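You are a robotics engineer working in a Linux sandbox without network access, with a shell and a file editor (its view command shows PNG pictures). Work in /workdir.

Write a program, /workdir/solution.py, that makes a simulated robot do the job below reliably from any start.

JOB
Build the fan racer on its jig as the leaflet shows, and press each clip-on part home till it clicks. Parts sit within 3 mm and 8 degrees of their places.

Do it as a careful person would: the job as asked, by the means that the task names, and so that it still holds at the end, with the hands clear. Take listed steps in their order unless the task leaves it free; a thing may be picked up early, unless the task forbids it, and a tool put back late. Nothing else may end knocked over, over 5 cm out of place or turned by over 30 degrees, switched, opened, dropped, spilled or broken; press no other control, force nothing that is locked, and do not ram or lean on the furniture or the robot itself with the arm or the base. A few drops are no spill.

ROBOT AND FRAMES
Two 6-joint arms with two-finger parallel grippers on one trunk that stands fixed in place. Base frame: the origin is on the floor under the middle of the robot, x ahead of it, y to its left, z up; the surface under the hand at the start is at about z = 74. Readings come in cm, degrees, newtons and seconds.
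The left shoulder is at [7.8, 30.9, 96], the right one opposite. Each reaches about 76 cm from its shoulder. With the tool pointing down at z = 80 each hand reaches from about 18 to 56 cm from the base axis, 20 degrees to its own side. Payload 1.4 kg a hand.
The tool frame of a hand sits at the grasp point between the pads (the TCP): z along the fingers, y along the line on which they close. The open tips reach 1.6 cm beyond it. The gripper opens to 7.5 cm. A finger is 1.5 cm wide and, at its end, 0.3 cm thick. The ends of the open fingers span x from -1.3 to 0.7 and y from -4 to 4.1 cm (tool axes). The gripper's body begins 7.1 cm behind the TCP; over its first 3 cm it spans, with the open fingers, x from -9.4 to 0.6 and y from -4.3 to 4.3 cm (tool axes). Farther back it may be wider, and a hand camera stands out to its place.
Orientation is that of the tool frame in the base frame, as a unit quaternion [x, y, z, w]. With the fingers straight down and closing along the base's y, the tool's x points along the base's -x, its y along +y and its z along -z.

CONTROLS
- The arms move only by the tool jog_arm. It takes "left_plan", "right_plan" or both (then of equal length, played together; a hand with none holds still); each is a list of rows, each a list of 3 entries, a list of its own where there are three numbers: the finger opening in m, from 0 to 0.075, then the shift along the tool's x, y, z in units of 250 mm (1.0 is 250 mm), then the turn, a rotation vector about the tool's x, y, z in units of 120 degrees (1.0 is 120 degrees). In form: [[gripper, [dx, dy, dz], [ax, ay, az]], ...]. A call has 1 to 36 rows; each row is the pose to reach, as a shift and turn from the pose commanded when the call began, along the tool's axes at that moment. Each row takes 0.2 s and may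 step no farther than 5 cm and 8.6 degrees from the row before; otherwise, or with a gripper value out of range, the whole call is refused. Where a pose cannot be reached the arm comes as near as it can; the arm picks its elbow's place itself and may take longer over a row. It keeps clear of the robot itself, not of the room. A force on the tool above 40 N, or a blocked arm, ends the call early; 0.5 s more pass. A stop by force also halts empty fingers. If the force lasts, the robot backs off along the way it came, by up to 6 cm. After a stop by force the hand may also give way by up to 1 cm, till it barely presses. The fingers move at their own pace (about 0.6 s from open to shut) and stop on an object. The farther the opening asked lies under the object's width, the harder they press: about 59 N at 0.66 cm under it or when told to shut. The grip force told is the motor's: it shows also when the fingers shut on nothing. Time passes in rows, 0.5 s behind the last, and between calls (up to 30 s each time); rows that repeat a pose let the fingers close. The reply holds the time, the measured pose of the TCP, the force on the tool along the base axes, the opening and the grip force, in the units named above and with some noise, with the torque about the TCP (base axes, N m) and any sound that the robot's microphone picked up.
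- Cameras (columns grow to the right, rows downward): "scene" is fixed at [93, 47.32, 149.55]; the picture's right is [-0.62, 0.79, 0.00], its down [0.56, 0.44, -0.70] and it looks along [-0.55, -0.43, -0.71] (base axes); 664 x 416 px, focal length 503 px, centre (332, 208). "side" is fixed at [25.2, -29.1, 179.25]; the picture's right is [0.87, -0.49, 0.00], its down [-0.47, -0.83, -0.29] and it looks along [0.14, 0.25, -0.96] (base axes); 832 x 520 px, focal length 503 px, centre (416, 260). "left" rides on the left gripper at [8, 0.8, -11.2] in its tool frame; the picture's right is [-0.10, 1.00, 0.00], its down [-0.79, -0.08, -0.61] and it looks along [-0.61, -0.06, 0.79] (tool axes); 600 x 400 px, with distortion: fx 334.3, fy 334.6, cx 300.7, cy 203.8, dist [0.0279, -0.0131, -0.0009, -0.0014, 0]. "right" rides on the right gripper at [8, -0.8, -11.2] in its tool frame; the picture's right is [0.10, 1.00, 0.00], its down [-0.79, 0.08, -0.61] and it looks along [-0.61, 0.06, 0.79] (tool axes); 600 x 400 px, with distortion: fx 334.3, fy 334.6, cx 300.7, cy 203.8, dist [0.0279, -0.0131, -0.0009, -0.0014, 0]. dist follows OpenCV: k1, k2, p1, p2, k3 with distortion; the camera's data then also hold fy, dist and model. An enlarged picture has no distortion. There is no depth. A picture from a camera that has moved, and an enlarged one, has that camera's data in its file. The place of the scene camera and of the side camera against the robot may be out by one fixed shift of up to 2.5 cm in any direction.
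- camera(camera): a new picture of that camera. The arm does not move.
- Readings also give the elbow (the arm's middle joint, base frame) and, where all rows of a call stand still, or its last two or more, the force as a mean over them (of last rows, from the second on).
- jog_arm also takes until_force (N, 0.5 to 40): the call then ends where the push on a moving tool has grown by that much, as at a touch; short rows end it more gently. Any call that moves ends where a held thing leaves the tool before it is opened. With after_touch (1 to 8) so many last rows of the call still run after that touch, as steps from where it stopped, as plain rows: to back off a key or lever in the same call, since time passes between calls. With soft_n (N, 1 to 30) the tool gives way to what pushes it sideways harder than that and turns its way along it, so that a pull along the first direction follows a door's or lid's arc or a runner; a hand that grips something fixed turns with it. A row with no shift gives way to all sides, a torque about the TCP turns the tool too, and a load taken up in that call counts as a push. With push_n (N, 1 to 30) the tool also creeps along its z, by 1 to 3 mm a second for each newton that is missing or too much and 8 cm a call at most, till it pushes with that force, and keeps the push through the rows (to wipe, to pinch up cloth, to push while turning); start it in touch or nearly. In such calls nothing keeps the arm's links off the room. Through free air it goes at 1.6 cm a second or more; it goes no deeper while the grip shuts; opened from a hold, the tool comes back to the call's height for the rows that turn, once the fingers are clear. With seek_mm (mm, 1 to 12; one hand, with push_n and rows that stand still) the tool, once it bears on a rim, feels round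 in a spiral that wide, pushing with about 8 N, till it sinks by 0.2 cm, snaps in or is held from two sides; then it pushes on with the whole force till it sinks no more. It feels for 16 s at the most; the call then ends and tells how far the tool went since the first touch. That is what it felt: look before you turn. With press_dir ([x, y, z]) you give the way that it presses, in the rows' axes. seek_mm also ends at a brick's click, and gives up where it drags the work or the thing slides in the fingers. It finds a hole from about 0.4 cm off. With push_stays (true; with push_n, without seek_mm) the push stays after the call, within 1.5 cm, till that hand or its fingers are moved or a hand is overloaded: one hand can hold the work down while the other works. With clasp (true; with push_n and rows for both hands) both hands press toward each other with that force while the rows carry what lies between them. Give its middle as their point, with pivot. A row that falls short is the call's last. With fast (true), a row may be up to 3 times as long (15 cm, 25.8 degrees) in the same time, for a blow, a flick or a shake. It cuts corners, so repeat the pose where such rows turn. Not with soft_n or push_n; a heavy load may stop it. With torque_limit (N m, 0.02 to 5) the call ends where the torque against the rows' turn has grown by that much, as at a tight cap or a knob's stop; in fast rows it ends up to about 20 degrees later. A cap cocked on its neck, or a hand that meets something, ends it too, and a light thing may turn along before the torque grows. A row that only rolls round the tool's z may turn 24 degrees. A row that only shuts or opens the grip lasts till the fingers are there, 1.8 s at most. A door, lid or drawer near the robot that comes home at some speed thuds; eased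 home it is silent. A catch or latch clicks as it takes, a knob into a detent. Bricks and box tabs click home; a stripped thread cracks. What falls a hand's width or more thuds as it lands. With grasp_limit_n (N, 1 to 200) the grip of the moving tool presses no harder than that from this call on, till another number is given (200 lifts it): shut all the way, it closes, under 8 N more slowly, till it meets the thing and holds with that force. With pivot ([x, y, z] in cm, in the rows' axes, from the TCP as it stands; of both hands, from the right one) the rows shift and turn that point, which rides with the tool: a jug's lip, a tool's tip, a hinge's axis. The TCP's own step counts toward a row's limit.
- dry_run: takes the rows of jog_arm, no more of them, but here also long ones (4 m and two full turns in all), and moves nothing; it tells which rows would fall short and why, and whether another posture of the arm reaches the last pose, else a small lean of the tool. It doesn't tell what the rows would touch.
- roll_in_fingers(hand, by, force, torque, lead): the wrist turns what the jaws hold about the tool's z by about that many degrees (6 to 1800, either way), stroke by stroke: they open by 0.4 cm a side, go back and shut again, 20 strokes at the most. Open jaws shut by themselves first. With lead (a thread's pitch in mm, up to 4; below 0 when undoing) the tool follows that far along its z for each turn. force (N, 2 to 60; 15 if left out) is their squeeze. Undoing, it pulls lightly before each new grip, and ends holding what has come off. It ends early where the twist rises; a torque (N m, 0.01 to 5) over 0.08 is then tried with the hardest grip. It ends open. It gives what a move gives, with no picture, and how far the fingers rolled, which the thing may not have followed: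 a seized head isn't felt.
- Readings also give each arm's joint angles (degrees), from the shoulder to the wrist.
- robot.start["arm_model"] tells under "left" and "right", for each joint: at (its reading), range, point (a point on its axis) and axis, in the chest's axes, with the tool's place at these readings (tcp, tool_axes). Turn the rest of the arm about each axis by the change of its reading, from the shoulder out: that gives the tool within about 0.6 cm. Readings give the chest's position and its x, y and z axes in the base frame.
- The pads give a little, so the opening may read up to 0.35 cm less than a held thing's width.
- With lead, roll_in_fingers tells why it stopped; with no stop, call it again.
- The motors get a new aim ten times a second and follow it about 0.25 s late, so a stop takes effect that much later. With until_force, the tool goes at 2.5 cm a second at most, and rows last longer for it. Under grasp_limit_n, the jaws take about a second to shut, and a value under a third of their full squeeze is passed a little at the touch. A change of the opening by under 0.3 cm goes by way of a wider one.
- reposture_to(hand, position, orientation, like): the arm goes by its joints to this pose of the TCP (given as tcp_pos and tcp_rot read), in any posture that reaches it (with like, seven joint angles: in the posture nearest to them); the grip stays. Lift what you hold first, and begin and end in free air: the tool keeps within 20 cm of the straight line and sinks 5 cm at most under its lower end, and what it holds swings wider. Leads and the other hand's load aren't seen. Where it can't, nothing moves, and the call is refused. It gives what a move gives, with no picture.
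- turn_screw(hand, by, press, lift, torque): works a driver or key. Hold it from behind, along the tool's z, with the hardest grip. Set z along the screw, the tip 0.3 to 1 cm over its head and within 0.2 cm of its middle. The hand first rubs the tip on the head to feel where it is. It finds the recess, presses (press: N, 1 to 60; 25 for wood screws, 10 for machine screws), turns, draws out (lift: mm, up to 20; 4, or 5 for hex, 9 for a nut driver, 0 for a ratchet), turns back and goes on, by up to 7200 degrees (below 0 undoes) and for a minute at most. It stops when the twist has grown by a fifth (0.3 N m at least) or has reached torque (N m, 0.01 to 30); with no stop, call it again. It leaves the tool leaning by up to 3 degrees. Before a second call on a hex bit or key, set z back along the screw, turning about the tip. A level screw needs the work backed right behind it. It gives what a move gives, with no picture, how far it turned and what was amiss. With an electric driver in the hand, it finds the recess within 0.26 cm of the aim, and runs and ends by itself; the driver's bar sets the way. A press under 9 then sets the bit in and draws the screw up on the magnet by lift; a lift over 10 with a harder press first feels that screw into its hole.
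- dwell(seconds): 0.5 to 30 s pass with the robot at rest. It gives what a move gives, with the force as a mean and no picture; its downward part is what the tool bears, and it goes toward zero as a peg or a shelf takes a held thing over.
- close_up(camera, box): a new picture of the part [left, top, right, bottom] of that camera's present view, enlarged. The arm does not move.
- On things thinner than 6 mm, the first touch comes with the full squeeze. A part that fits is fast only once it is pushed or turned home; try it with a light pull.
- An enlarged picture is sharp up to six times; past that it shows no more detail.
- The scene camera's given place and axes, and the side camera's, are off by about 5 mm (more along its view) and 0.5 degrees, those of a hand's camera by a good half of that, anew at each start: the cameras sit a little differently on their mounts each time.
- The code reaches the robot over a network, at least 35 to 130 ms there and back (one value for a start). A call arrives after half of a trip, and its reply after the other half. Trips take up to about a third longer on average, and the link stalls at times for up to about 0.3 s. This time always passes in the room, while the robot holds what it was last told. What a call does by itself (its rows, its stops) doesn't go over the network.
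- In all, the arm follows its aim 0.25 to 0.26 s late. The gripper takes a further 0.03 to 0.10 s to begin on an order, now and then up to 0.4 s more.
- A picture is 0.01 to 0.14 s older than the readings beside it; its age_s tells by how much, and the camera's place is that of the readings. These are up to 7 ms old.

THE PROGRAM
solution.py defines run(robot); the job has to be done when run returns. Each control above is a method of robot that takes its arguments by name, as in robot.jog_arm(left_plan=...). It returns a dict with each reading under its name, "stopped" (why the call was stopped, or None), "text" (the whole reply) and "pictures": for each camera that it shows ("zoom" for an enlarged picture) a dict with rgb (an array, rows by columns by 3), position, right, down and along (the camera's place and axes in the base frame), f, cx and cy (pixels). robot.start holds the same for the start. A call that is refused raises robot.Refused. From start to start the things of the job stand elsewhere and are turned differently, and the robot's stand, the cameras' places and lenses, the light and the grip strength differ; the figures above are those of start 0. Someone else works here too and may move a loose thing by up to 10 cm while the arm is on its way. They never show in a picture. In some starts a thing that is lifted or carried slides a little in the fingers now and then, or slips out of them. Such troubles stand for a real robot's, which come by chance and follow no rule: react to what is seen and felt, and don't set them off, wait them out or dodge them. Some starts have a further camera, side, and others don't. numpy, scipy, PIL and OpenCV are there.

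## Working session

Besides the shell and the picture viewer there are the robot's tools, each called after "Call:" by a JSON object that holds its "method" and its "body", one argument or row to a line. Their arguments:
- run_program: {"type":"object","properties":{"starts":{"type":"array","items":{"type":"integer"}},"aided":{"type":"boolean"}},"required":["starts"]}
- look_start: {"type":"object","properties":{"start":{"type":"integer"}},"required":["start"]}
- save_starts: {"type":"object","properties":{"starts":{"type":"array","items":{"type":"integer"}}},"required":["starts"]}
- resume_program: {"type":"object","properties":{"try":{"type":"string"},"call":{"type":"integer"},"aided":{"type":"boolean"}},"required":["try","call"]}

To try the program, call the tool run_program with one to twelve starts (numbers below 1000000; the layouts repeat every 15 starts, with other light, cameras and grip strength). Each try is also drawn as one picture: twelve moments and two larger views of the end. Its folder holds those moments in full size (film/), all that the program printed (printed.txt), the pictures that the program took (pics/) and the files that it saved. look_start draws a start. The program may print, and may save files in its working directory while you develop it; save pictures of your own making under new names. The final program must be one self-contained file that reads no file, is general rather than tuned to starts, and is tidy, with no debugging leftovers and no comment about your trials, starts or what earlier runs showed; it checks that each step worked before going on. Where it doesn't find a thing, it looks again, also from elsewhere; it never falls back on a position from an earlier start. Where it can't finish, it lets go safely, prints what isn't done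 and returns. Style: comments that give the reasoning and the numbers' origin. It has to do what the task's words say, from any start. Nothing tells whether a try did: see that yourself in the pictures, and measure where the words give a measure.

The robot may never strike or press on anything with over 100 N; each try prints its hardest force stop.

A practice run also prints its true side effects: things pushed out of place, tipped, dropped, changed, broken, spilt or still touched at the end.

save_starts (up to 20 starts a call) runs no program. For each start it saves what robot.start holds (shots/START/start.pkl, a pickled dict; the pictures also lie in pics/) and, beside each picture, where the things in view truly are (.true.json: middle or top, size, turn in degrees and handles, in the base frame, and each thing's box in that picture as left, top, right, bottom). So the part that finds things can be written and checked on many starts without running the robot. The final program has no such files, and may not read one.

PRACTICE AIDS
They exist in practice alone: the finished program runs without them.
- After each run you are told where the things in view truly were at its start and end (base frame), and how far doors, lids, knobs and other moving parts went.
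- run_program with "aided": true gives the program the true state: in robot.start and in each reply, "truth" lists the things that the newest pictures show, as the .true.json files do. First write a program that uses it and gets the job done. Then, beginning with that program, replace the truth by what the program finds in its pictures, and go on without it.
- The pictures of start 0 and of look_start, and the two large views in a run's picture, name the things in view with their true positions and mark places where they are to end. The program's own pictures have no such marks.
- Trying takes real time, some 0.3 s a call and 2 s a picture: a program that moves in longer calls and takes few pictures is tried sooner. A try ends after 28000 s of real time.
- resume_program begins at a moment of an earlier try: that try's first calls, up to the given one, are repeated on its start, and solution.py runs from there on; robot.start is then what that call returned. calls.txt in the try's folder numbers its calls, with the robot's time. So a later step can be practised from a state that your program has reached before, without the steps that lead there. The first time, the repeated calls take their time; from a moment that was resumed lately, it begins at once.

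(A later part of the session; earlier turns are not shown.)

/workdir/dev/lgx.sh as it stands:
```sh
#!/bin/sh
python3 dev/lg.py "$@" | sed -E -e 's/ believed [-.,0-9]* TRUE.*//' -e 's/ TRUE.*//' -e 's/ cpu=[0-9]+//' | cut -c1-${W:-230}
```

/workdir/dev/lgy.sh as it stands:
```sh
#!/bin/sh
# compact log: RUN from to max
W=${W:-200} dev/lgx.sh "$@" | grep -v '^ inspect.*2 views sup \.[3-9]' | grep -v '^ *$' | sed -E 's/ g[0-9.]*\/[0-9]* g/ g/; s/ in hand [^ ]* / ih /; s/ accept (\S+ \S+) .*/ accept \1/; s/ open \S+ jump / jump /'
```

```bash
cd /workdir && cat src/g_bench.py
```

```text
# ---------------------------------------------------------------------------------------------
# The bench: what is where, and how the hands look and move about on it.
# ---------------------------------------------------------------------------------------------
class Trouble(Exception):
    """A step didn't work; the part has to be looked for again."""


class Part(Thing):
    """A part of the kit. It is sure once it has been inspected closely, till something touches it.
    It is doubted if it may be the other way round than it is thought to be."""

    def __init__(self, kind, T):
        super().__init__(SHAPES[kind], T, 0)
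        self.kind, self.step, self.detours = kind, None, 0
        self.sure = self.doubted = self.clipped = False

    @property
    def centre(self):
        return apply(self.node.T, self.shape.middle)


def spread_of(degrees, cm, axes=np.eye(3)):
    both = np.kron(np.eye(2), axes)
    return both @ np.diag(np.r_[rad(np.ones(3) * degrees), np.ones(3) * cm] ** 2) @ both.T


def tool_axes(heading, tilt, roll=0):
    """The tool pointing down, leant outward by tilt along a heading, and rolled."""
    return turn(EZ, heading) @ turn(EY, 180 - tilt) @ turn(EZ, roll)


def hand_model(opening):
    """What the hand hides from its own camera."""
    return Shape(fingers_model(opening, HIDDEN, 0.1) + [box((-9.4, 0.7), (-4.8, 4.8), (-11, -6.9), HIDDEN, trust=0)])


def leaning(slants, step):
    """Frames whose z points down, straight or at some slants toward headings a step apart, each rolled in many ways."""
    ways = [(0, 0)] + list(product(range(0, 360, step), slants))
    return np.array([tool_axes(heading, slant, roll) for heading, slant in ways for roll in range(0, 360, 20)])


SIGHT_LINES, PRODDING_LINES = leaning((15, 30, 42, 54), 30), leaning((14, 28, 40, 50, 60, 68), 15)
PAST_THE_TIPS = unit([0, -0.15, 1])     # a ray of a hand's camera that passes just beyond the fingertips


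class Listener:
    """Stands in for the robot, and counts its stops and the clips that hold: one snaps as it takes and pops as it lets go."""

    def __init__(self, robot):
        self.robot, self.start, self.latest, self.refused = robot, robot.start, robot.start, robot.Refused
        self.snaps = self.clicks = self.stops = 0

    def __getattr__(self, control):
        def call(**arguments):
            reply = getattr(self.robot, control)(**arguments)
            if control != "close_up":
                self.latest, self.stops = reply, self.stops + bool(reply["stopped"])
                if reply["stopped"]: LOG(f" <STOP {reply['stopped'][:90]} t={reply['time']}>", end="")  #D
            for line in reply["text"].splitlines():
                if line.startswith("heard"):
                    self.snaps += line.count("snap")
                    self.clicks += line.count("snap") - line.count("pop")
                    LOG(f" <{line[7:]} {control} t={reply.get('time')}>", end="")  #D
            return reply
        return call


class Bench:
    """The robot, and what it knows of the things on the table."""

    def __init__(self, robot):
        self.robot = Listener(robot)
        self.arms = [Arm(self.robot, side) for side in SIDES]
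        self.rng, self.tints = np.random.default_rng(0), dict.fromkeys(SIDES, np.zeros(3))
        self.parts, self.hands, self.lost, self.shunned, self.mapped = [], [], [], [], (None, None)
        self.arm, self.held, self.hold, self.leaflet = self.arms[0], None, None, None

    def lay_out(self, mat):
        """Besides the table there are the beam that bears the arms, the walls of the room beside it, and the
        pegs that the guard stands on till it is taken."""
        self.mat, self.car = mat, mat @ CHASSIS_ON_MAT
        self.chassis = Thing(CHASSIS_SHAPE, self.car)
        self.fixed = [Thing(MAT_SHAPE, mat, lines=MAT_LINES), self.chassis]
        self.room = [([box((0, BEAM[0]), (-42, 42), (0, BEAM[1] + 2), ROOM)], np.eye(4)),
                     ([box((-70, 70), (s * 62, s * 90), (-70, 70), ROOM) for s in BOTH], mat),
                     ([peg(2 * s - 0.48, -21.98, BOARD) for s in BOTH], mat)]

    @property
    def things(self):
        return self.fixed + self.parts + self.hands

    def space(self, *without, unknown=()):
        """The heights of all that isn't held. Unknown are places where a part as tall as the guard might stand."""
        solids = [(t.shape, t.node.T) for t in self.things if t not in (*without, self.held)] + self.room
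        # The leaflet stands somewhere behind the mat; till it has been seen, all of that side is left alone.
        leaflets = [self.leaflet] if self.leaflet is not None else [self.mat @ shift(19, y, -1.2) for y in (-12, 20)]
        solids += [(LEAFLET_SHAPE, T) for T in leaflets]
        if len(unknown):
            (x0, y0, _), (x1, y1, _) = unknown.min(0), unknown.max(0)
            solids.append(([box((x0 - 2, x1 + 2), (y0 - 2, y1 + 2), (TABLE_Z, MAT_Z + 8.5), ROOM)], np.eye(4)))
        key = np.round([T @ np.r_[shape[0].middle, 1] + T[0] for shape, T in solids], 2).tolist()
        if key != self.mapped[0]:
            self.mapped = key, Space(solids)
        return self.mapped[1]

    # ---- moving

    def check(self, reply):
        if reply["stopped"]:
            raise Trouble(f"the arm was stopped: {reply['stopped']}")

    def way_to(self, arm, goal, space):
        """The true angles on a swing to a pose, drawn up and in as far as it takes to pass 2 cm clear of everything.
        An elbow that is folded already may have to open instead, to keep the hand off the robot."""
        start, end = arm.angles, arm.flex.angles(goal)
        load = apply(arm.eye @ self.hold, self.held.shape.hull) if self.held and arm is self.arm else np.zeros((0, 3))
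        ramp, best = np.linspace(0, 1, 40)[:, None], None
        lifts = ((0, 0), (4, 3), (8, 4), (8, 12), (14, 8), (14, 20), (22, 15), (22, 30), (32, 30), (32, 50))
        for tightest, (up, fold) in product((HIGHEST[2], 125), lifts):
            folds = [np.clip(tightest - a[2], -fold, fold) for a in (start, end)]
            raised = [np.clip(a + (0, -up, f, (up - f) / 2, 0, 0), np.minimum(LOWEST, a), np.maximum(HIGHEST, a))
                      for a, f in zip((start, end), folds)]
            corners = [start, *raised, end]
            way = np.vstack([a + (b - a) * ramp[::step] for a, b, step in zip(corners, corners[1:], (3, 1, 3))])
            tools = arm.flex.tool(way)
            carried = load @ tools[:, :3, :3].swapaxes(1, 2) + tools[:, None, :3, 3]
            points = np.concatenate([*gripper_points(tools, max(arm.opening, arm.width), 0), carried], 1)
            steps = np.array([apart(a, b) for a, b in zip(tools, tools[1:])])
            rows = np.r_[0, np.cumsum((steps / (4.2, 7.4)).max(1) + 1e-9)]
            wide, near = space.clearance(points, 6), space.clearance(points, 4)
            wanted = np.minimum(np.minimum(wide[0] + rows, wide[-1] + rows[-1] - rows), 1.0)
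            own = own_room(arm.side, way - arm.flex.values[:6])
            short = max((wanted - wide).max(), 3 * (min(near[0], near[-1], 0.5) - near).max(), (min(own[0], own[-1], 0) - own.min()) / 2)
            if best is None or short < best[0]:
                best = short, way, rows
            if short < 0.2:
                break
        short, way, rows = best
        if short > 1.5: self.log(f"   (way short by {short:.1f})")  #D
        marks = np.r_[np.linspace(0, max(rows[-1] - 0.4, 0), int(rows[-1]) + 2)[1:], rows[-1]]
        return np.array([np.interp(marks, rows, joint) for joint in way.T]).T

    def swing(self, arm, goal, space):
        """An arm that ends half a centimetre or more off may have lost its aim, and goes once more."""
        for again in range(2):
            self.check(arm.follow(self.way_to(arm, goal, space)))
            if arm.astray or apart(arm.tool, goal)[0] > 0.5:
                arm.come_to_rest()
            if not arm.astray and (again or apart(arm.tool, goal)[0] < 0.5):
                return
            self.log(f"   (astray {apart(arm.tool, goal)[0]:.2f})", arm.joints.round(), arm.aimless or (inverse(arm.side, arm.aim) - arm.joints).round(1))  #D
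            arm.regain_aim()
        arm.barred.append(goal)
        raise Trouble(f"the {arm.side} arm doesn't get where it is sent")

    def park(self, arm, space):
        side = SIDES[arm.side]
        goal = moved(tool_axes(30 * side, 10), (29, 44 * side, 101))
        if norm(arm.tool[:3, 3] - goal[:3, 3]) > 8:
            self.swing(arm, goal, space)

    def travel(self, arm, goal, space=None):
        """Brings one arm to a pose; the other makes way first."""
        space = space or self.space()
        for other in self.arms:
            if other is not arm:
                self.park(other, space)
        self.arm = arm
        self.swing(arm, goal, space)

    # ---- looking

    def picture(self, camera, view=None, point=None, radius=0):
        """A camera's whole picture, or the part of a view of it that lies within radius of a point."""
        height, width = self.robot.start["pictures"][camera]["rgb"].shape[:2]
        size = np.array([width, height])
        middle, half = size / 2, size / 2
        if view is not None:
            half = half * np.clip(radius * view.f / norm(point - view.eye.T[:3, 3]) / half[1], 1 / 6, 1)
            middle = np.clip(view.pixels(point), half, size - half)
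        return self.robot.close_up(camera=camera, box=[int(v) for v in np.r_[middle - half, middle + half]])["pictures"]["zoom"]

    def closer(self, view, point, radius):
        return View(self.picture(self.arm.side, view, point, radius), view.eye, view.tint, view.hand)

    def expect(self, view):
        """Places the hand's camera, and the part that is held, where the arm's readings put them."""
        arm = self.arm
        view.slopes = arm.flex.slopes(arm.joints, arm.slack, arm.eye[:3, 3])
        view.eye = Node(arm.tool @ arm.eye, spread=view.slopes @ arm.flex.spread @ view.slopes.T)
        if self.held:
            self.held.node = Node(view.eye.T @ self.hold)
        view.tint = mat_tint(view, self.things)

    def hand_view(self):
        """A picture of the hand's camera, with the camera placed by the mat and the chassis in it. Where
        those aren't made out, it isn't locked and stays where the readings put it."""
        arm = self.arm
        arm.come_to_rest()
        picture = self.picture(arm.side)
        arm.note_pose(camera_pose(picture) @ inv(arm.eye_read))
        arm.flex.unsettle(0.04)
        view, spread = View(picture, None, self.tints[arm.side], (hand_model(arm.width), inv(arm.eye))), arm.flex.spread.copy()
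        for again in range(3):
            self.expect(view)
            at_point = arm.flex.slopes(arm.joints, arm.slack, 6 * EZ)[3:]
            doubt = np.sqrt(np.trace(at_point @ arm.flex.spread @ at_point.T))
            if doubt > 0.7 or again:
                align_roughly(view, self.things, self.rng)
                view.tint = mat_tint(view, self.things)
            fit = Fit([view], self.things, (1.2, 0.7, 0.4, 0.2) if doubt > 0.3 or again else (0.5, 0.25))
            # A fit that has gone astray finds under a tenth of the edges. One that is a square of the mat off misses the chassis.
            (lines, line_count, _), (edges, edge_count, _) = fit.support(printed=True), fit.support(self.chassis)
            view.locked = (edges > 0.25 and edge_count > 30) or (lines > 0.2 and line_count > 15 and doubt < 2 and (edges > 0.1 or edge_count < 60))
            if view.locked:
                self.tints[arm.side] = view.tint
                return view
            arm.flex.unsettle(0.3)
        self.log(f"   (unlocked {lines:.2f}/{line_count} {edges:.2f}/{edge_count} doubt {doubt:.1f})", self.shots + 1)  #D
        arm.flex.spread = spread
        self.expect(view)
        return view

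    def look(self):
        """A view from where the hand is, which also tells the arm more about itself."""
        view = self.hand_view()
        if view.locked:
            Fit([view], self.things, (0.12,))
            self.arm.flex.learn(view.slopes, view.eye)
        self.watch(None, [view])  #D
        view.eye = Node(view.eye.T)
        return view

    def measure(self, part, belief):
        """Measures a lying part anew, from a belief (a node), and returns the share of its edges that were found.
        If it is as good as hidden, that tells nothing, and the share is a middling one."""
        view = self.hand_view()
        part.node = belief
        views, weight, part.weight = [view, self.closer(view, part.centre, part.shape.radius + 0.8)], part.weight, 1.0
        fit = Fit(views, self.things, (0.4, 0.2, 0.1, 0.06))
        self.watch(fit, views)  #D
        self.arm.flex.learn(view.slopes, view.eye)
        part.node, part.weight = Node(part.node.T), weight
        share, _, shown = fit.support(part)
        if shown < 12: self.log(f" (shown {shown:.1f})", end="")  #D
        return (share * shown + 0.3 * 2) / (shown + 2)

    def find_fingers(self, view):
        """The share of the open fingers' edges that a view shows, and the camera's pose on the tool by them. It may sit
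        7 mm off on its mount, too far for the edges to pull it in, so the fit begins from several sides."""
        view.hand, found = None, []
        for offset in product((-0.4, 0, 0.4), repeat=3):
            fingers = Thing(fingers_model(self.arm.width, BLACK), Node(view.eye.T @ inv(self.arm.eye), 0.35, 0.3))
            fingers.node.T = fingers.node.T @ shift(*offset)
            fit = Fit([view], self.things + [fingers], (0.5, 0.3, 0.18, 0.1, 0.06), spacing=4)
            found.append((fit.support(fingers)[0], inv(fingers.node.T) @ view.eye.T))
        self.log("cal", self.arm.side, np.sort([f[0] for f in found])[::-5], max(found, key=lambda pair: pair[0])[1][:3, 3] - self.arm.eye[:3, 3])  #D
        return max(found, key=lambda pair: pair[0])

    def calibrate(self, arm, space):
        """Looks at the chassis from two postures or more, till it is clear how the camera sits on its mount."""
        side, locks, best = SIDES[arm.side], 0, (0.25, arm.eye)
        for ahead, aside, tilt, roll in ((-8, 8, 12, 0), (-10, 8, 28, 25), (-12, 3, 20, -20), (-9, 12, 10, 40), (-13, 6, 30, 0)):
            self.travel(arm, moved(tool_axes(-10 * side, tilt, roll * side), self.car[:3, 3] + (ahead, aside * side, 13)), space)
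            view = self.look()
            if view.locked:
                locks, best = locks + 1, max(best, self.find_fingers(view), key=lambda pair: pair[0])
            if locks > 1 and best[0] > 0.42:
                break
        if locks < 2:
            raise Trouble(f"the {arm.side} camera doesn't make out the chassis")
        before, arm.eye = arm.eye, best[1]
        arm.flex.values[36:] = gap(arm.flex.mounts()[1] @ before @ inv(arm.eye), np.eye(4))

    # ---- finding the parts

    def lookouts(self, arm, space, eyes):
        """The tool poses that put a camera's ray past the fingertips along the z of some frames, and their costs."""
        tools = eyes @ pose(aligning(PAST_THE_TIPS, EZ)) @ inv(arm.eye)
        costs = stance_costs(arm, space, tools, WIDEST, 0, 0 * EZ)
        costs[space.clearance(gripper_points(tools, WIDEST, 0)[0], 6) < 0] = np.inf
        return tools, costs

    def look_at(self, point, radius, earlier):
        """Views a point from close by and aslant, from a side that the earlier views don't show."""
        space, ways, options = self.space(), -SIGHT_LINES[:, :3, 2], []
        dislike = 8 * np.abs(ways[:, 2] - (0.68 if earlier else 0.8))
        dislike += 5 * (space.clearance(point + ways[:, None] * (radius + np.arange(0.5, 12, 0.5))[:, None], 3) < 0)
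        for view in earlier:
            dislike += 12 * np.maximum(ways @ unit(view.eye.T[:3, 3] - point) - 0.65, 0)
        for arm, distance in product(self.arms, (19, 23, 28, 34)):
            tools, costs = self.lookouts(arm, space, shift(*point) @ SIGHT_LINES @ shift(0, 0, -distance))
            costs += dislike + distance / 4 + norm(arm.flex.angles(tools) - arm.angles, axis=1) / 80 + (arm is not self.arm)
            options.append((costs.min(), arm, tools[costs.argmin()]))
        cost, arm, tool = min(options, key=lambda option: option[0])
        if not np.isfinite(cost):
            raise Trouble("neither camera gets a sight of it")
        arm.opening = WIDEST
        self.travel(arm, tool, space)
        return self.look()

    def tour(self, space, places):
        """A few pairs of an arm and a tool pose from which the cameras see some places about twice each."""
        options, sights, prices = [], [], []
        for arm in self.arms:
            eyes = self.rng.choice(SIGHT_LINES, 4000)
            eyes[:, :3, 3] = self.rng.choice(places, 4000) - eyes[:, :3, 2] * self.rng.uniform(24, 34, (4000, 1))
            tools, costs = self.lookouts(arm, space, eyes)
            tools, costs = tools[costs < 5], costs[costs < 5]
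            view = View(self.robot.start["pictures"][arm.side], Node(arm.eye))
            grid = view.grid(10).swapaxes(0, 1)
            free = cast(arm.eye[:3, 3], view.rays(grid.reshape(-1, 2)), [(hand_model(0), np.eye(4))])[1] < 0
            free = cv2.erode(np.pad(free.reshape(grid.shape[:2]), 1).astype(np.uint8), np.ones((5, 5)))
            pixels = view.pixels((places - tools[:, None, :3, 3]) @ tools[:, :3, :3])
            cells = np.clip(pixels / 10 + 1, 0, np.array(free.shape) - 1).astype(int)
            rays = (tools @ arm.eye)[:, None, :3, 3] - places
            sharp = np.minimum(30 / norm(rays, axis=-1), 1) ** 2 * (unit(rays)[..., 2] > 0.55)
            options += [(arm, tool) for tool in tools]
            sights.append(free[cells[..., 0], cells[..., 1]] * sharp)
            prices.append(costs)
        sights, prices, need, chosen = np.vstack(sights), np.concatenate(prices), np.ones(len(places)), []
        while options and len(chosen) < 18 and np.mean(need > 0.2) > 0.02:
            best = (sights @ need / (1 + prices / 8)).argmax()
            chosen.append(options[best])
            need, prices[best] = need * (1 - 0.75 * sights[best]), np.inf
        return sorted(chosen, key=lambda option: (option[0].side, -abs(option[1][1, 3])))

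    def places(self, point, reach, ground):
        """A grid of the places within reach of a point, a centimetre over the ground. Nothing lies
        beyond the table's near edge, and the arms reach nothing that is far behind the mat."""
        low, high = apply(self.mat, [(-19.5, -58, 0), (28, 58, 0)])
        xs, ys, _ = (np.arange(max(c - reach, a), min(c + reach, b), 0.5) for c, a, b in zip(np.clip(point, low, high), low, high))
        grid = level_grid(xs, ys, 0.0)
        grid[..., 2] = np.maximum(ground.height(grid), TABLE_Z) + 1
        return grid

    def ground(self):
        """What a loose part may lie on."""
        return Space([(t.shape, t.node.T) for t in self.fixed + [part for part in self.parts if part.step is not None]])

    def missing(self):
        kinds = [kind for kind, _ in STEPS]
        for part in self.parts:
            kinds.remove(part.kind)
        return kinds

    def forget(self, part):
        self.log("   LOST", part.kind, apply(inv(self.mat), part.centre))  #D
        self.parts.remove(part)
        self.lost.append(part.centre)

    def clues(self, views, but=None):
        """The clues in some views for what isn't known. Loose parts that they show to be gone are forgotten."""
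        clues = [Clues(view, self.fixed) for view in views]
        for part in [part for part in self.parts if part is not but and part.step is None and is_gone(clues, part)]:
            self.forget(part)
        known = [part for part in self.parts if part is not but] + ([] if self.leaflet is None else [Thing(LEAFLET_SHAPE, self.leaflet)])
        for clue, thing in product(clues, known):
            clue.cover(thing)
        return clues

    def survey(self, point, reach):
        """Looks over the table within reach of a point for the parts that are missing."""
        ground, views = self.ground(), []
        places = self.places(point, reach, ground)
        likely = places[::6, ::6].reshape(-1, 3)
        likely = likely[(np.abs(apply(inv(self.mat), likely)[:, :2]) < (21, 46)).all(1) | (reach < 30)]
        space = self.space(unknown=likely)
        for arm, tool in self.tour(space, likely):
            arm.opening = 0.0       # shut fingers hide less
            self.travel(arm, tool, space)
            views.append(self.look())
        clues = self.clues(views)
        if self.leaflet is None and reach > 30:
            self.leaflet = find_leaflet(clues, self.mat)
            clues = self.clues(views)
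        found = identify(clues, places, self.missing(), ground, self.rng, self.shunned) if clues else []
        self.log(f"survey {reach}: {len(views)} views", "" if reach > 30 else [(k, (inv(self.mat) @ T)[:2, 3].round().tolist()) for k, T in found], end=" ")  #D
        self.parts += [Part(kind, T) for kind, T in found]
        self.log("missing", self.missing())  #D

    def inspect(self, part):
        """Finds out just how a part lies, from as many sides as it takes; it is forgotten if it isn't there."""
        views, close, verdict, ground = [], [], None, self.ground()
        centre, radius = part.centre, part.shape.radius
        for count in range(1, 7):
            views.append(self.look_at(centre, radius, views))
            close.append(self.closer(views[-1], centre, radius + 1.5))
            self.watch(None, close[-1:], 1)  #D
            if count < 2:
                continue
            clues = self.clues(views, but=part)
            searches = [Search(part.kind, clues, patch, ground, self.rng)
                        for patch in patches(clues, self.places(centre, 4 + radius / 2, ground), KINDS[part.kind].paint)]
            search = max(searches, key=lambda s: s.merit, default=None)
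            if search is None or search.share < FAINT:
                break
            verdict = Verdict(search, close, [Thing(t.shape, t.node.T, 0) for t in self.things if t is not part])
            found = apply(verdict.T if verdict.support > 0.2 else search.poses[0], part.shape.middle)
            # A close-up that was aimed beside the part shows too little of it.
            centred, centre = norm(found - centre) < 2 or count > 2, found
            if verdict.support > 0.28 and verdict.margin > 0.04 and centred or count > 3 and verdict.support < 0.2:
                break
        self.log(f" inspect {part.kind} {count} views", verdict and f"sup {verdict.support:.2f} margin {verdict.margin:.2f} at {apply(inv(self.mat), centre).round(1)} tilt {deg(np.arccos(min(verdict.T[2, 2], 1))):.0f}", self.shots)  #D
        if verdict is None or verdict.support < 0.2:
            self.shunned += [(part.kind, centre)] * (verdict is not None)
            self.forget(part)
            raise Trouble(f"the {part.kind} isn't where it was thought to be")
        part.node, part.sure, part.doubted = Node(verdict.T), True, verdict.margin < 0.025 and not part.detours
```

```bash
cd /workdir && W=260 dev/lgy.sh 032_start68 4 10 140
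```

```text
STEP 4 battery t=416
 take left cost 6.1 w 2.64/4.9 weak 1.7 tilt 18 [.67 .03 0] [.63 .03 0] g2.5/52 off .13 sup .52 ih .08,0,.07 71
 in (.02,.02) F0:.03,.05,.05 snug -.56,-.16,-.09 HOME 74
 jump .12,-.03,.16   (unlocked .61/175 .04/95 doubt 1.0) 75
 end .18   (astray .94) [-31.  47.  73.  45.   5. -40.] [-.1  .8 -.7 -.1  .3 -.4]
 accept .40 2.6
   (astray .94) [ 25.  -5. 103.  71.   4.  -0.] [ .4 -1.   .7  .6  .5 -.2]
 gauge .39 .5,-.4,.1° -.01,-.01,.02 81
STEP 5 jumper t=511
   (astray .51) [ 29.  41.  86.  50.  14. -44.] [-.1  .7 -.4 -0.  -0.   .2]
 take right cost 5.6 w 2.60/4.9 weak 1.9 tilt 30 [.81 .01 0] [.84 .01 0] g2.52/53 off .09 sup .56 ih .03,.01,.07 86
 in (-.11,.23) (-.26,.18) (-.26,.17) (-.20,.09) F0:-.19,-.07,.57 F3:-.15,-.09,.62 F6:-.10,-.11,.59 miss 92
  in [.05 0.  ] (-.11,.09) (-.06,.13) (-.06,.11) (.05,-.03) F0:.06,.03,.73 F3:.38,-.41,.30 <snap> F6:.49,-.49,.07 HOME 97
 <pop> jump .02,-.03,.01 end .57 accept .09 2.7
 touch jumper right .4 at [0.  .1 2. ] z [-.1  .2 -1. ]   (astray .96) [ 39.  49.  69.  47.  -1. -85.] [ .1  .6 -.6 -.1 -.3 -.1]
 <snap> .13,-.10,.04 100
STEP 6 strap t=670
   (astray .78) [  9.  18. 124.  33.  14. -32.] [-.2  .4 -.9  .2  .2  .1]
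   (unlocked .66/165 .05/67 doubt .9) 101
   (unlocked .79/165 .03/65 doubt .9) 102
 take right cost 6.9 w 4.82/7.1 weak 1.7 tilt 30 [.64 .23 1] [.63 .23 1] g4.79/53 off .23 sup .51 ih -.02,.03,-.05 105
 in <regain> <pop> (-.14,.13) <regain> (-.43,.30) <regain> (-.40,.28) <regain> (-.50,.27) <pop> F0:-.72,.34,1.99 F3:-.74,.32,2.15 F6:-.67,.23,2.12 miss 111
 in <regain> (-.43,.37) <regain> (-.22,.10) <regain> (-.28,.21) <regain> (-.41,.31) F0:-.53,.31,2.03 F3:-.52,.29,2.16 F6:-.45,.26,2.12 miss 116
 in (-.09,-.02) (.02,-.05) F0:-.13,.12,.84 F3:-.09,.13,.90 F6:-.06,.08,.85 miss 119
  in [ .15 -.05] (.09,-.05) (.04,0) F0:.09,.14,.82 F3:.12,.08,.83 F6:.15,.04,.80 miss 122
  in [-.1  -.15] (.01,-.01) F0:-.16,-.15,.81 F3:-.09,-.16,.87 F6:-.03,-.18,.87 miss 124
  in [ .15 -.2 ] (.03,.30)   (unlocked .18/180 .24/74 doubt 1.0) 127
 (.03,-.10) (-.34,.31) (.01,.15) F0:.05,-.06,.09 F3:.10,-.08,.08 F6:.13,-.16,.05 F10:.23,-.22,0 miss 129
   (astray .63) [51. 47. 81. 23.  4. -4.] [ .2  1.4 -2.2  .7 -.3  .2]
 jump .17,.04,.15 set down at [-6. 12.  0.] tilt 0 sup .65 .3,-.1,-.0° -.06,-.02,.02 131
 touch jumper right .4 at [0.  .1 2. ] z [-.1  .2 -1. ] -.06,.08,.35 F3:-.06,.06,.26 F6:-.07,-.01,.16 133
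 touch keeper right .6 at [-.1  0.   1.5] z [-.4  .2 -.9] -.03,-.01,.17 <snap> F3:.07,-.08,-.03 F6:.10,-.10,-.18 135
 touch keeper right .3 at [-0.  -.1  1.5] z [-.1  .2 -1. ] -.09,.10,.59 F3:-.10,.02,.51 <snap> F6:-.06,-.15,.36 <pop> 137
 touch jumper right .4 at [0.  .1 2. ] z [-.1  .2 -1. ] -.11,.05,.33 F4:-.09,-.03,.20 F8:-.06,-.08,.08 F12:-.04,-.22,-.04 139
 touch keeper right .6 at [-.1  0.   1.5] z [-.4  .2 -.9] -.11,-.01,.17 F4:-.09,-.07,.02 F8:.08,-.13,-.22 F12:.08,-.18,-.27 141
 touch keeper right .3 at [-0.  -.1  1.5] z [-.1  .2 -1. ]   (astray .56) [ 38.  48.  75.  43.  -1. -90.] [-.4 -1.1  .1  .3 -.4  .4]
 -.15,.04,.36 <snap> F4:-.07,-.10,.12 143
 take left cost 5.1 w 4.82/7.1 weak 1.6 tilt 12 [.59 .06 1] [.44 .07 1] g4.81/53 off .12 sup .38 ih 0,0,.05 148
 in (0,-.11) (0,-.07) F0:0,-.06,.44 F3:-.05,-.10,.47 F6:-.13,-.23,.45 F10:-.19,-.27,.47 miss 152
  in [0.  .1] (-.02,-.17) (-.02,.02) F0:.19,.20,1.14 F3:-.02,-.18,.90 F6:-.11,-.32,.49 F10:-.17,-.31,.52 miss 155
  in [-.1 -.1] (.05,-.07) (.05,-.05) F0:.01,-.20,.47 F3:-.02,-.24,.50 F6:-.08,-.26,.53 miss 158
  in [ .2  -.05] (-.11,-.04) (-.03,-.10) (-.06,-.13) (-.10,0) F0:.10,-.08,.45 F3:.01,-.17,.44 F6:-.03,-.21,.48 F10:-.08,-.37,.43 miss 163
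  in [-.2  .1] (-.01,-.06) F0:-.01,.06,1.16 F3:-.14,-.14,.98 F6:-.19,-.25,.50 F10:-.27,-.36,.46 miss 165
  in [-.05  .25] (.02,-.13) (-.08,-.03) F0:-.02,.33,1.07 F3:-.12,.05,.82 F6:-.19,-.05,.44 F10:-.25,-.20,.38 miss 168
 jump .03,.08,.28 set down at [-6. 19.  0.] tilt 0 sup .41 -.1,-.0,.1° -.15,.20,.02 170
 take left cost 6.8 w 1.60/3.9 weak 2.0 tilt 24 [.81 .03 0] [.68 .02 0] g1.51/54 off .14 sup .68 ih -.03,-.06,-.03 175
 in <regain> (-.01,-.44) (-.04,.03) F0:-.05,-.02,.35 F3:-.02,.02,.40 F6:-.02,.05,.40 F10:0,.10,.37 HOME 179
 jump -.03,0,-.02 end .69 accept .19 .7
 touch strap left .3 at [-0.  -0.   2.2] z [ .1  .2 -1. ] <snap> .10,.06,.20 182
STEP 7 bumper t=1379
 take left cost 4.8 w 5.78/7.5 weak 1.9 tilt 1 [.68 .05 2] [.60 .12 1] g5.75/54 off .16 sup .38 ih -.07,0,.14 187
 in (.08,-.10) (0,-.06) F0:.01,-.01,.27 <snap> F3:-.03,-.11,.17 HOME 191
 jump .02,0,.01 end .59 accept .31 5.3
STEP 8 lamp t=1449
 take left cost 7.9 w 1.50/3.8 weak 3.2 tilt 11 [.69 .03 1] [.63 .05 1] g1.34/55 off .07 sup .41 ih .02,0,.01 197
 in (.04,.03) <snap> F0:-.12,.07,.14 HOME 200
 jump -.02,-.11,.13 end .47 accept .18 4.2
STEP 9 lamp t=1502
 take left cost 10.0 w 1.50/3.8 weak 3.6 tilt 30 [.66 .07 0] [.64 .05 0] g1.34/55 off .07 sup .44 ih 0,.07,.10 206
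   (astray .53) [ -8.  43.  88.  44. -28. -96.] [-.2  .7  .4 -.9 -.5  .2]
 (noslid .40>.42 .27 0) in (noslid .40>.45 .25 0) (.14,.01) (noslid .37>.41 .24 1) (.02,0) <snap, pop> F0:.08,.03,.36 HOME 210
 jump -.06,.03,.14 end .07 inspect lamp 3 views sup .03 margin .05 at [ 4.5 12.   3.5] tilt 1 214
   LOST lamp [ 2.61 12.27  3.58]
 TR lamp isn't where it was thought to be 214 
survey 13: 5 views [('lamp', [9.0, 11.0])] missing []
 inspect lamp 2 views None 221
   LOST lamp [ 7.97 11.54  3.15]
 TR lamp isn't where it was thought to be 221 
survey 13: 6 views [('lamp', [7.0, 12.0])] missing []
 inspect lamp 3 views sup .39 margin .19 at [ 3.1 12.4  4. ] tilt 6 230
 take left cost 8.2 w 1.50/3.8 weak 3.2 tilt 8 [.50 .09 1] [.35 .16 5] g1.34/51 off .12 sup .22 ih -.02,.10,-.03 233
 h.22 in h.23 h.23 (.07,-.12) h.22 (.11,.02) h.23 (-.02,-.10) h.23 (.01,-.05) F0:.19,-.04,.30 F3:.26,-.07,.32 F6:.27,-.14,.33 F10:.35,-.15,.35 miss 239
  in [-.05  0.  ] h.23 h.23 (-.03,-.09) h.24 (.05,-.03) F0:.34,-.06,.29 F3:.46,-.10,.29 F6:.47,-.14,.30 F10:.49,-.15,.33 miss 242
  in [-.05  .1 ] h.25 h.22 (-.04,.04) F0:.20,.12,.24 F3:.27,.05,.30 F6:.33,0,.30 F10:.35,-.05,.34 miss 244
  in [-.05 -.15] h.24 h.25 (.06,-.08) h.25 (0,-.06) F0:-.13,-.19,.96 F3:-.08,-.23,1.00 F6:-.04,-.26,.99 miss 247
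  in [-.15  .15] h.24 h.22 (.02,.02) F0:-.20,.18,.98 F3:-.18,.19,1.04 F6:-.16,.09,1.05 miss 249
  in [ .1 -.2] h.25 h.25 (.05,-.12) h.25 (.18,.10) h.25 (.06,.02) F0:.29,-.18,.23 F3:.32,-.23,.30 F6:.39,-.26,.27 F10:.40,-.30,.32 miss 253
 h.27 jump -.18,-.27,.43 set down at [-6. 19.  0.] tilt 0 sup .14 .0,.0,.6° -.25,-.07,0 255
 inspect lamp 3 views sup .45 margin .43 at [-10.   17.9   2.2] tilt 3 258
 take left cost 8.4 w 1.50/3.8 weak 3.6 tilt 28 [.19 .04 0] [.21 .04 1] g1.39/50 off .04 sup .25 ih .01,.01,-.09 261
 h.25 SLID .19 .4,-.5,.0° -.09,-.01,-1.71 262
 SLID .20 -.3,-.1,-.0° .11,.05,2.12 263
 (noslid .28>.28 .26 0) h.28 in (noslid .29>.34 .49 0) h.29 (noslid .26>.36 .58 0) h.26 (.02,-.05) <pop> F0:.10,.24,.91 F3:.05,.22,.91 F6:-.01,.17,.80 miss 266
  in [ 0.   -.05] SLID .26 -.3,-.2,.0° -.03,0,-.50 267
 (-.06,.03) F0:.07,.37,1.37 F3:.05,.37,1.42 F6:0,.29,1.37 miss 268
  in [-.1  0. ] (-.01,-.04) F0:0,.33,1.32 F3:-.02,.34,1.40 F6:-.13,.35,1.27 miss 270
  in [ .15 -.05] <snap> F0:.11,.03,1.38 F3:.07,-.01,1.38 <pop> F6:-.06,.03,1.34 miss 271
  in [-.1 -.2] SLID .22 .3,.1,-.0° .04,.02,.63 273
 (.05,-.06) F0:-.06,.04,.72 F3:-.07,.02,.73 F6:-.19,.06,.67 miss 273
  in [-.2  .1] SLID .26 .1,-.0,.0° -.03,-.02,-.51 274
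 <snap> F0:-.17,.16,1.18 F3:-.21,.13,1.20 <pop> F6:-.23,.11,1.16 miss 274
 h.26 SLID .21 -.1,.4,.0° .07,.02,.65 275
 (noslid .21>.16 2.48 0) h.21 jump -.13,.06,.31 set down at [-6. 19.  0.] tilt 0 sup .10 -.1,.0,.4° .16,.21,0 277
 touch bumper left .3 at [-.1 -0.   1.3] z [ .1  .2 -1. ] -.08,-.18,-.15 F3:-.22,-.73,-.84 279
 touch lamp left .2 at [-0.   0.   1.8] z [-.1  .2 -1. ] -.11,-.04,-.14 F3:-.66,-1.20,-1.40 281
 touch keeper left .2 at [-0.  -0.   1.5] z [ .1  .2 -1. ] .04,-.03,.07 <snap> F3:-.05,-.12,-.09 283
 inspect lamp 3 views sup .47 margin .34 at [-10.   18.5   2.2] tilt 1 286
 take left cost 10.0 w 1.50/3.8 weak 3.1 tilt 47 [.30 .08 2] [.21 .08 2] TR fingers don't get to the lamp 288 
 take left cost 11.1 w 1.50/3.8 weak 5.4 tilt 2 [.27 .26 5] [.36 .21 6] g1.32/54 off .12 sup .35 ih 0,.05,-.07 293
 h.21 in h.23 h.23 (-.07,-.04) F0:-.02,-.05,.99 F3:-.02,-.02,1.06 F6:-.05,.01,1.10 miss 296
  in [.05 .05] h.23 h.23 (-.06,.04) F0:.06,.08,.95 F3:.06,.11,1.03 F6:-.05,.17,1.02 miss 298
  in [-.15 -.05] h.24 h.22 (.02,-.01) F0:-.08,-.03,.93 F3:-.13,.03,1.01 F6:-.15,.04,1.01 miss 300
  in [ .15 -.15] h.22 h.22 (-.04,-.04) F0:.19,-.20,.98 F3:.18,-.17,1.06 F6:.16,-.10,1.10 miss 302
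  in [-.1  .2] h.23 h.22 (0,-.03) F0:-.06,.11,.93 F3:-.13,.16,.98 F6:-.16,.16,1.01 miss 304
  in [.25 .1 ] h.22 h.23 (-.05,-.01) F0:.25,.12,.97 F3:.25,.17,1.05 F6:.21,.19,1.09 miss 306
 h.21 <STOP stopped in row 1 (left hand): the force on the tool passed its limit at 40 N (the readings t=2315.7> jump .07,-.04,.51 set down at [-6. 19.  0.] tilt 0 sup .15 -.0,-.0,-.7° .13,.06,0 308
 take left cost 12.4 w 1.50/3.8 weak 5.6 tilt 28 [.17 .12 1] [.20 .09 1] g1.41/52 off .12 sup .19 ih .02,.38,.03 313
 in (.02,.13) (.09,.11) (.04,.05) F0:-.04,.29,1.20 F3:.02,.27,1.23 <pop> F6:.04,.08,1.19 <snap> miss 318
  in [ 0.   -.05] (-.05,-.14) (.14,.10) (-.03,.01) F0:-.11,.28,1.17 F3:-.07,.25,1.22 <pop> F6:-.09,.20,1.16 <snap> miss 322
  in [.1 0. ] (-.05,-.05) F0:-.05,.22,1.16 F3:-.02,.24,1.24 <pop> F6:.04,.16,1.11 <snap> miss 324
  in [-.15 -.05] (.09,.07) (.01,.09) (.04,-.13) (.01,-.05) F0:-.22,.05,1.17 F3:-.18,.05,1.22 <pop> F6:-.21,-.02,1.17 <snap> miss 329
  in [ .1  -.15] (.19,.12) (-.06,.02) F0:-.11,-.05,1.15 F3:-.06,-.04,1.17 <pop> F6:0,-.16,1.02 miss 332
  in [.2 .1] <snap> F0:.13,0,1.16 F3:.14,-.02,1.16 <pop> F6:.15,-.09,1.02 miss 333
 (noslid .18>.17 1.96 1) h.18 jump -.15,-.12,.16 set down at [-6. 19.  0.] tilt 0 sup .10 .0,-.0,-.2° -.03,.20,0 335
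 touch bumper left .3 at [-.1 -0.   1.3] z [ .1  .2 -1. ] -.08,-.02,-.35 F3:-.21,-.50,-1.04 337
 touch lamp left .2 at [-0.   0.   1.8] z [-.1  .2 -1. ] -.06,0,-.22 F3:-.54,-1.11,-1.63 339
 touch keeper left .2 at [-0.  -0.   1.5] z [ .1  .2 -1. ] <snap> -.07,-.16,-.07 341
 take left cost 13.9 w 1.50/3.8 weak 5.1 tilt 47 [.32 .17 7] [.31 .22 8] <regain> TR fingers don't get to the lamp 345 
 take left cost 15.1 w 1.50/3.8 weak 7.4 tilt 2 [.20 .43 5] [.27 .28 7] g1.32/56 off .07 sup .21 ih 0,-.02,.01 350
 (noslid .20>.22 .26 1) h.20 in h.23 SLID .20 2.1,-.4,-.0° -.03,-.14,.21 352
 h.23 (-.04,.08) h.22 (.07,.14) h.23 (.09,.06) h.24 (-.06,.05) F0:.09,.10,.52 F3:.07,.15,.51 F6:-.02,.19,.48 miss 356
  in [-.05 -.05] h.24 h.23 (-.08,.03) F0:.07,.04,.97 F3:0,.15,.51 F6:-.03,.16,.44 F10:-.14,.17,.30 HOME 358
 jump -.03,-.09,.02 end .44 accept .23 1.8
 touch lamp left .1 at [0.  0.  1.8] z [ .1  .2 -1. ] -.11,-.10,.02 F3:-.11,-.18,-.05 F6:-.07,-.26,-.13 361
 touch bumper left .4 at [-.2 -.1  1.3] z [ .2  .1 -1. ] -.04,-.12,.08 <snap> F3:-.09,-.18,-.04 363
STEP 10 pylon t=2815
```

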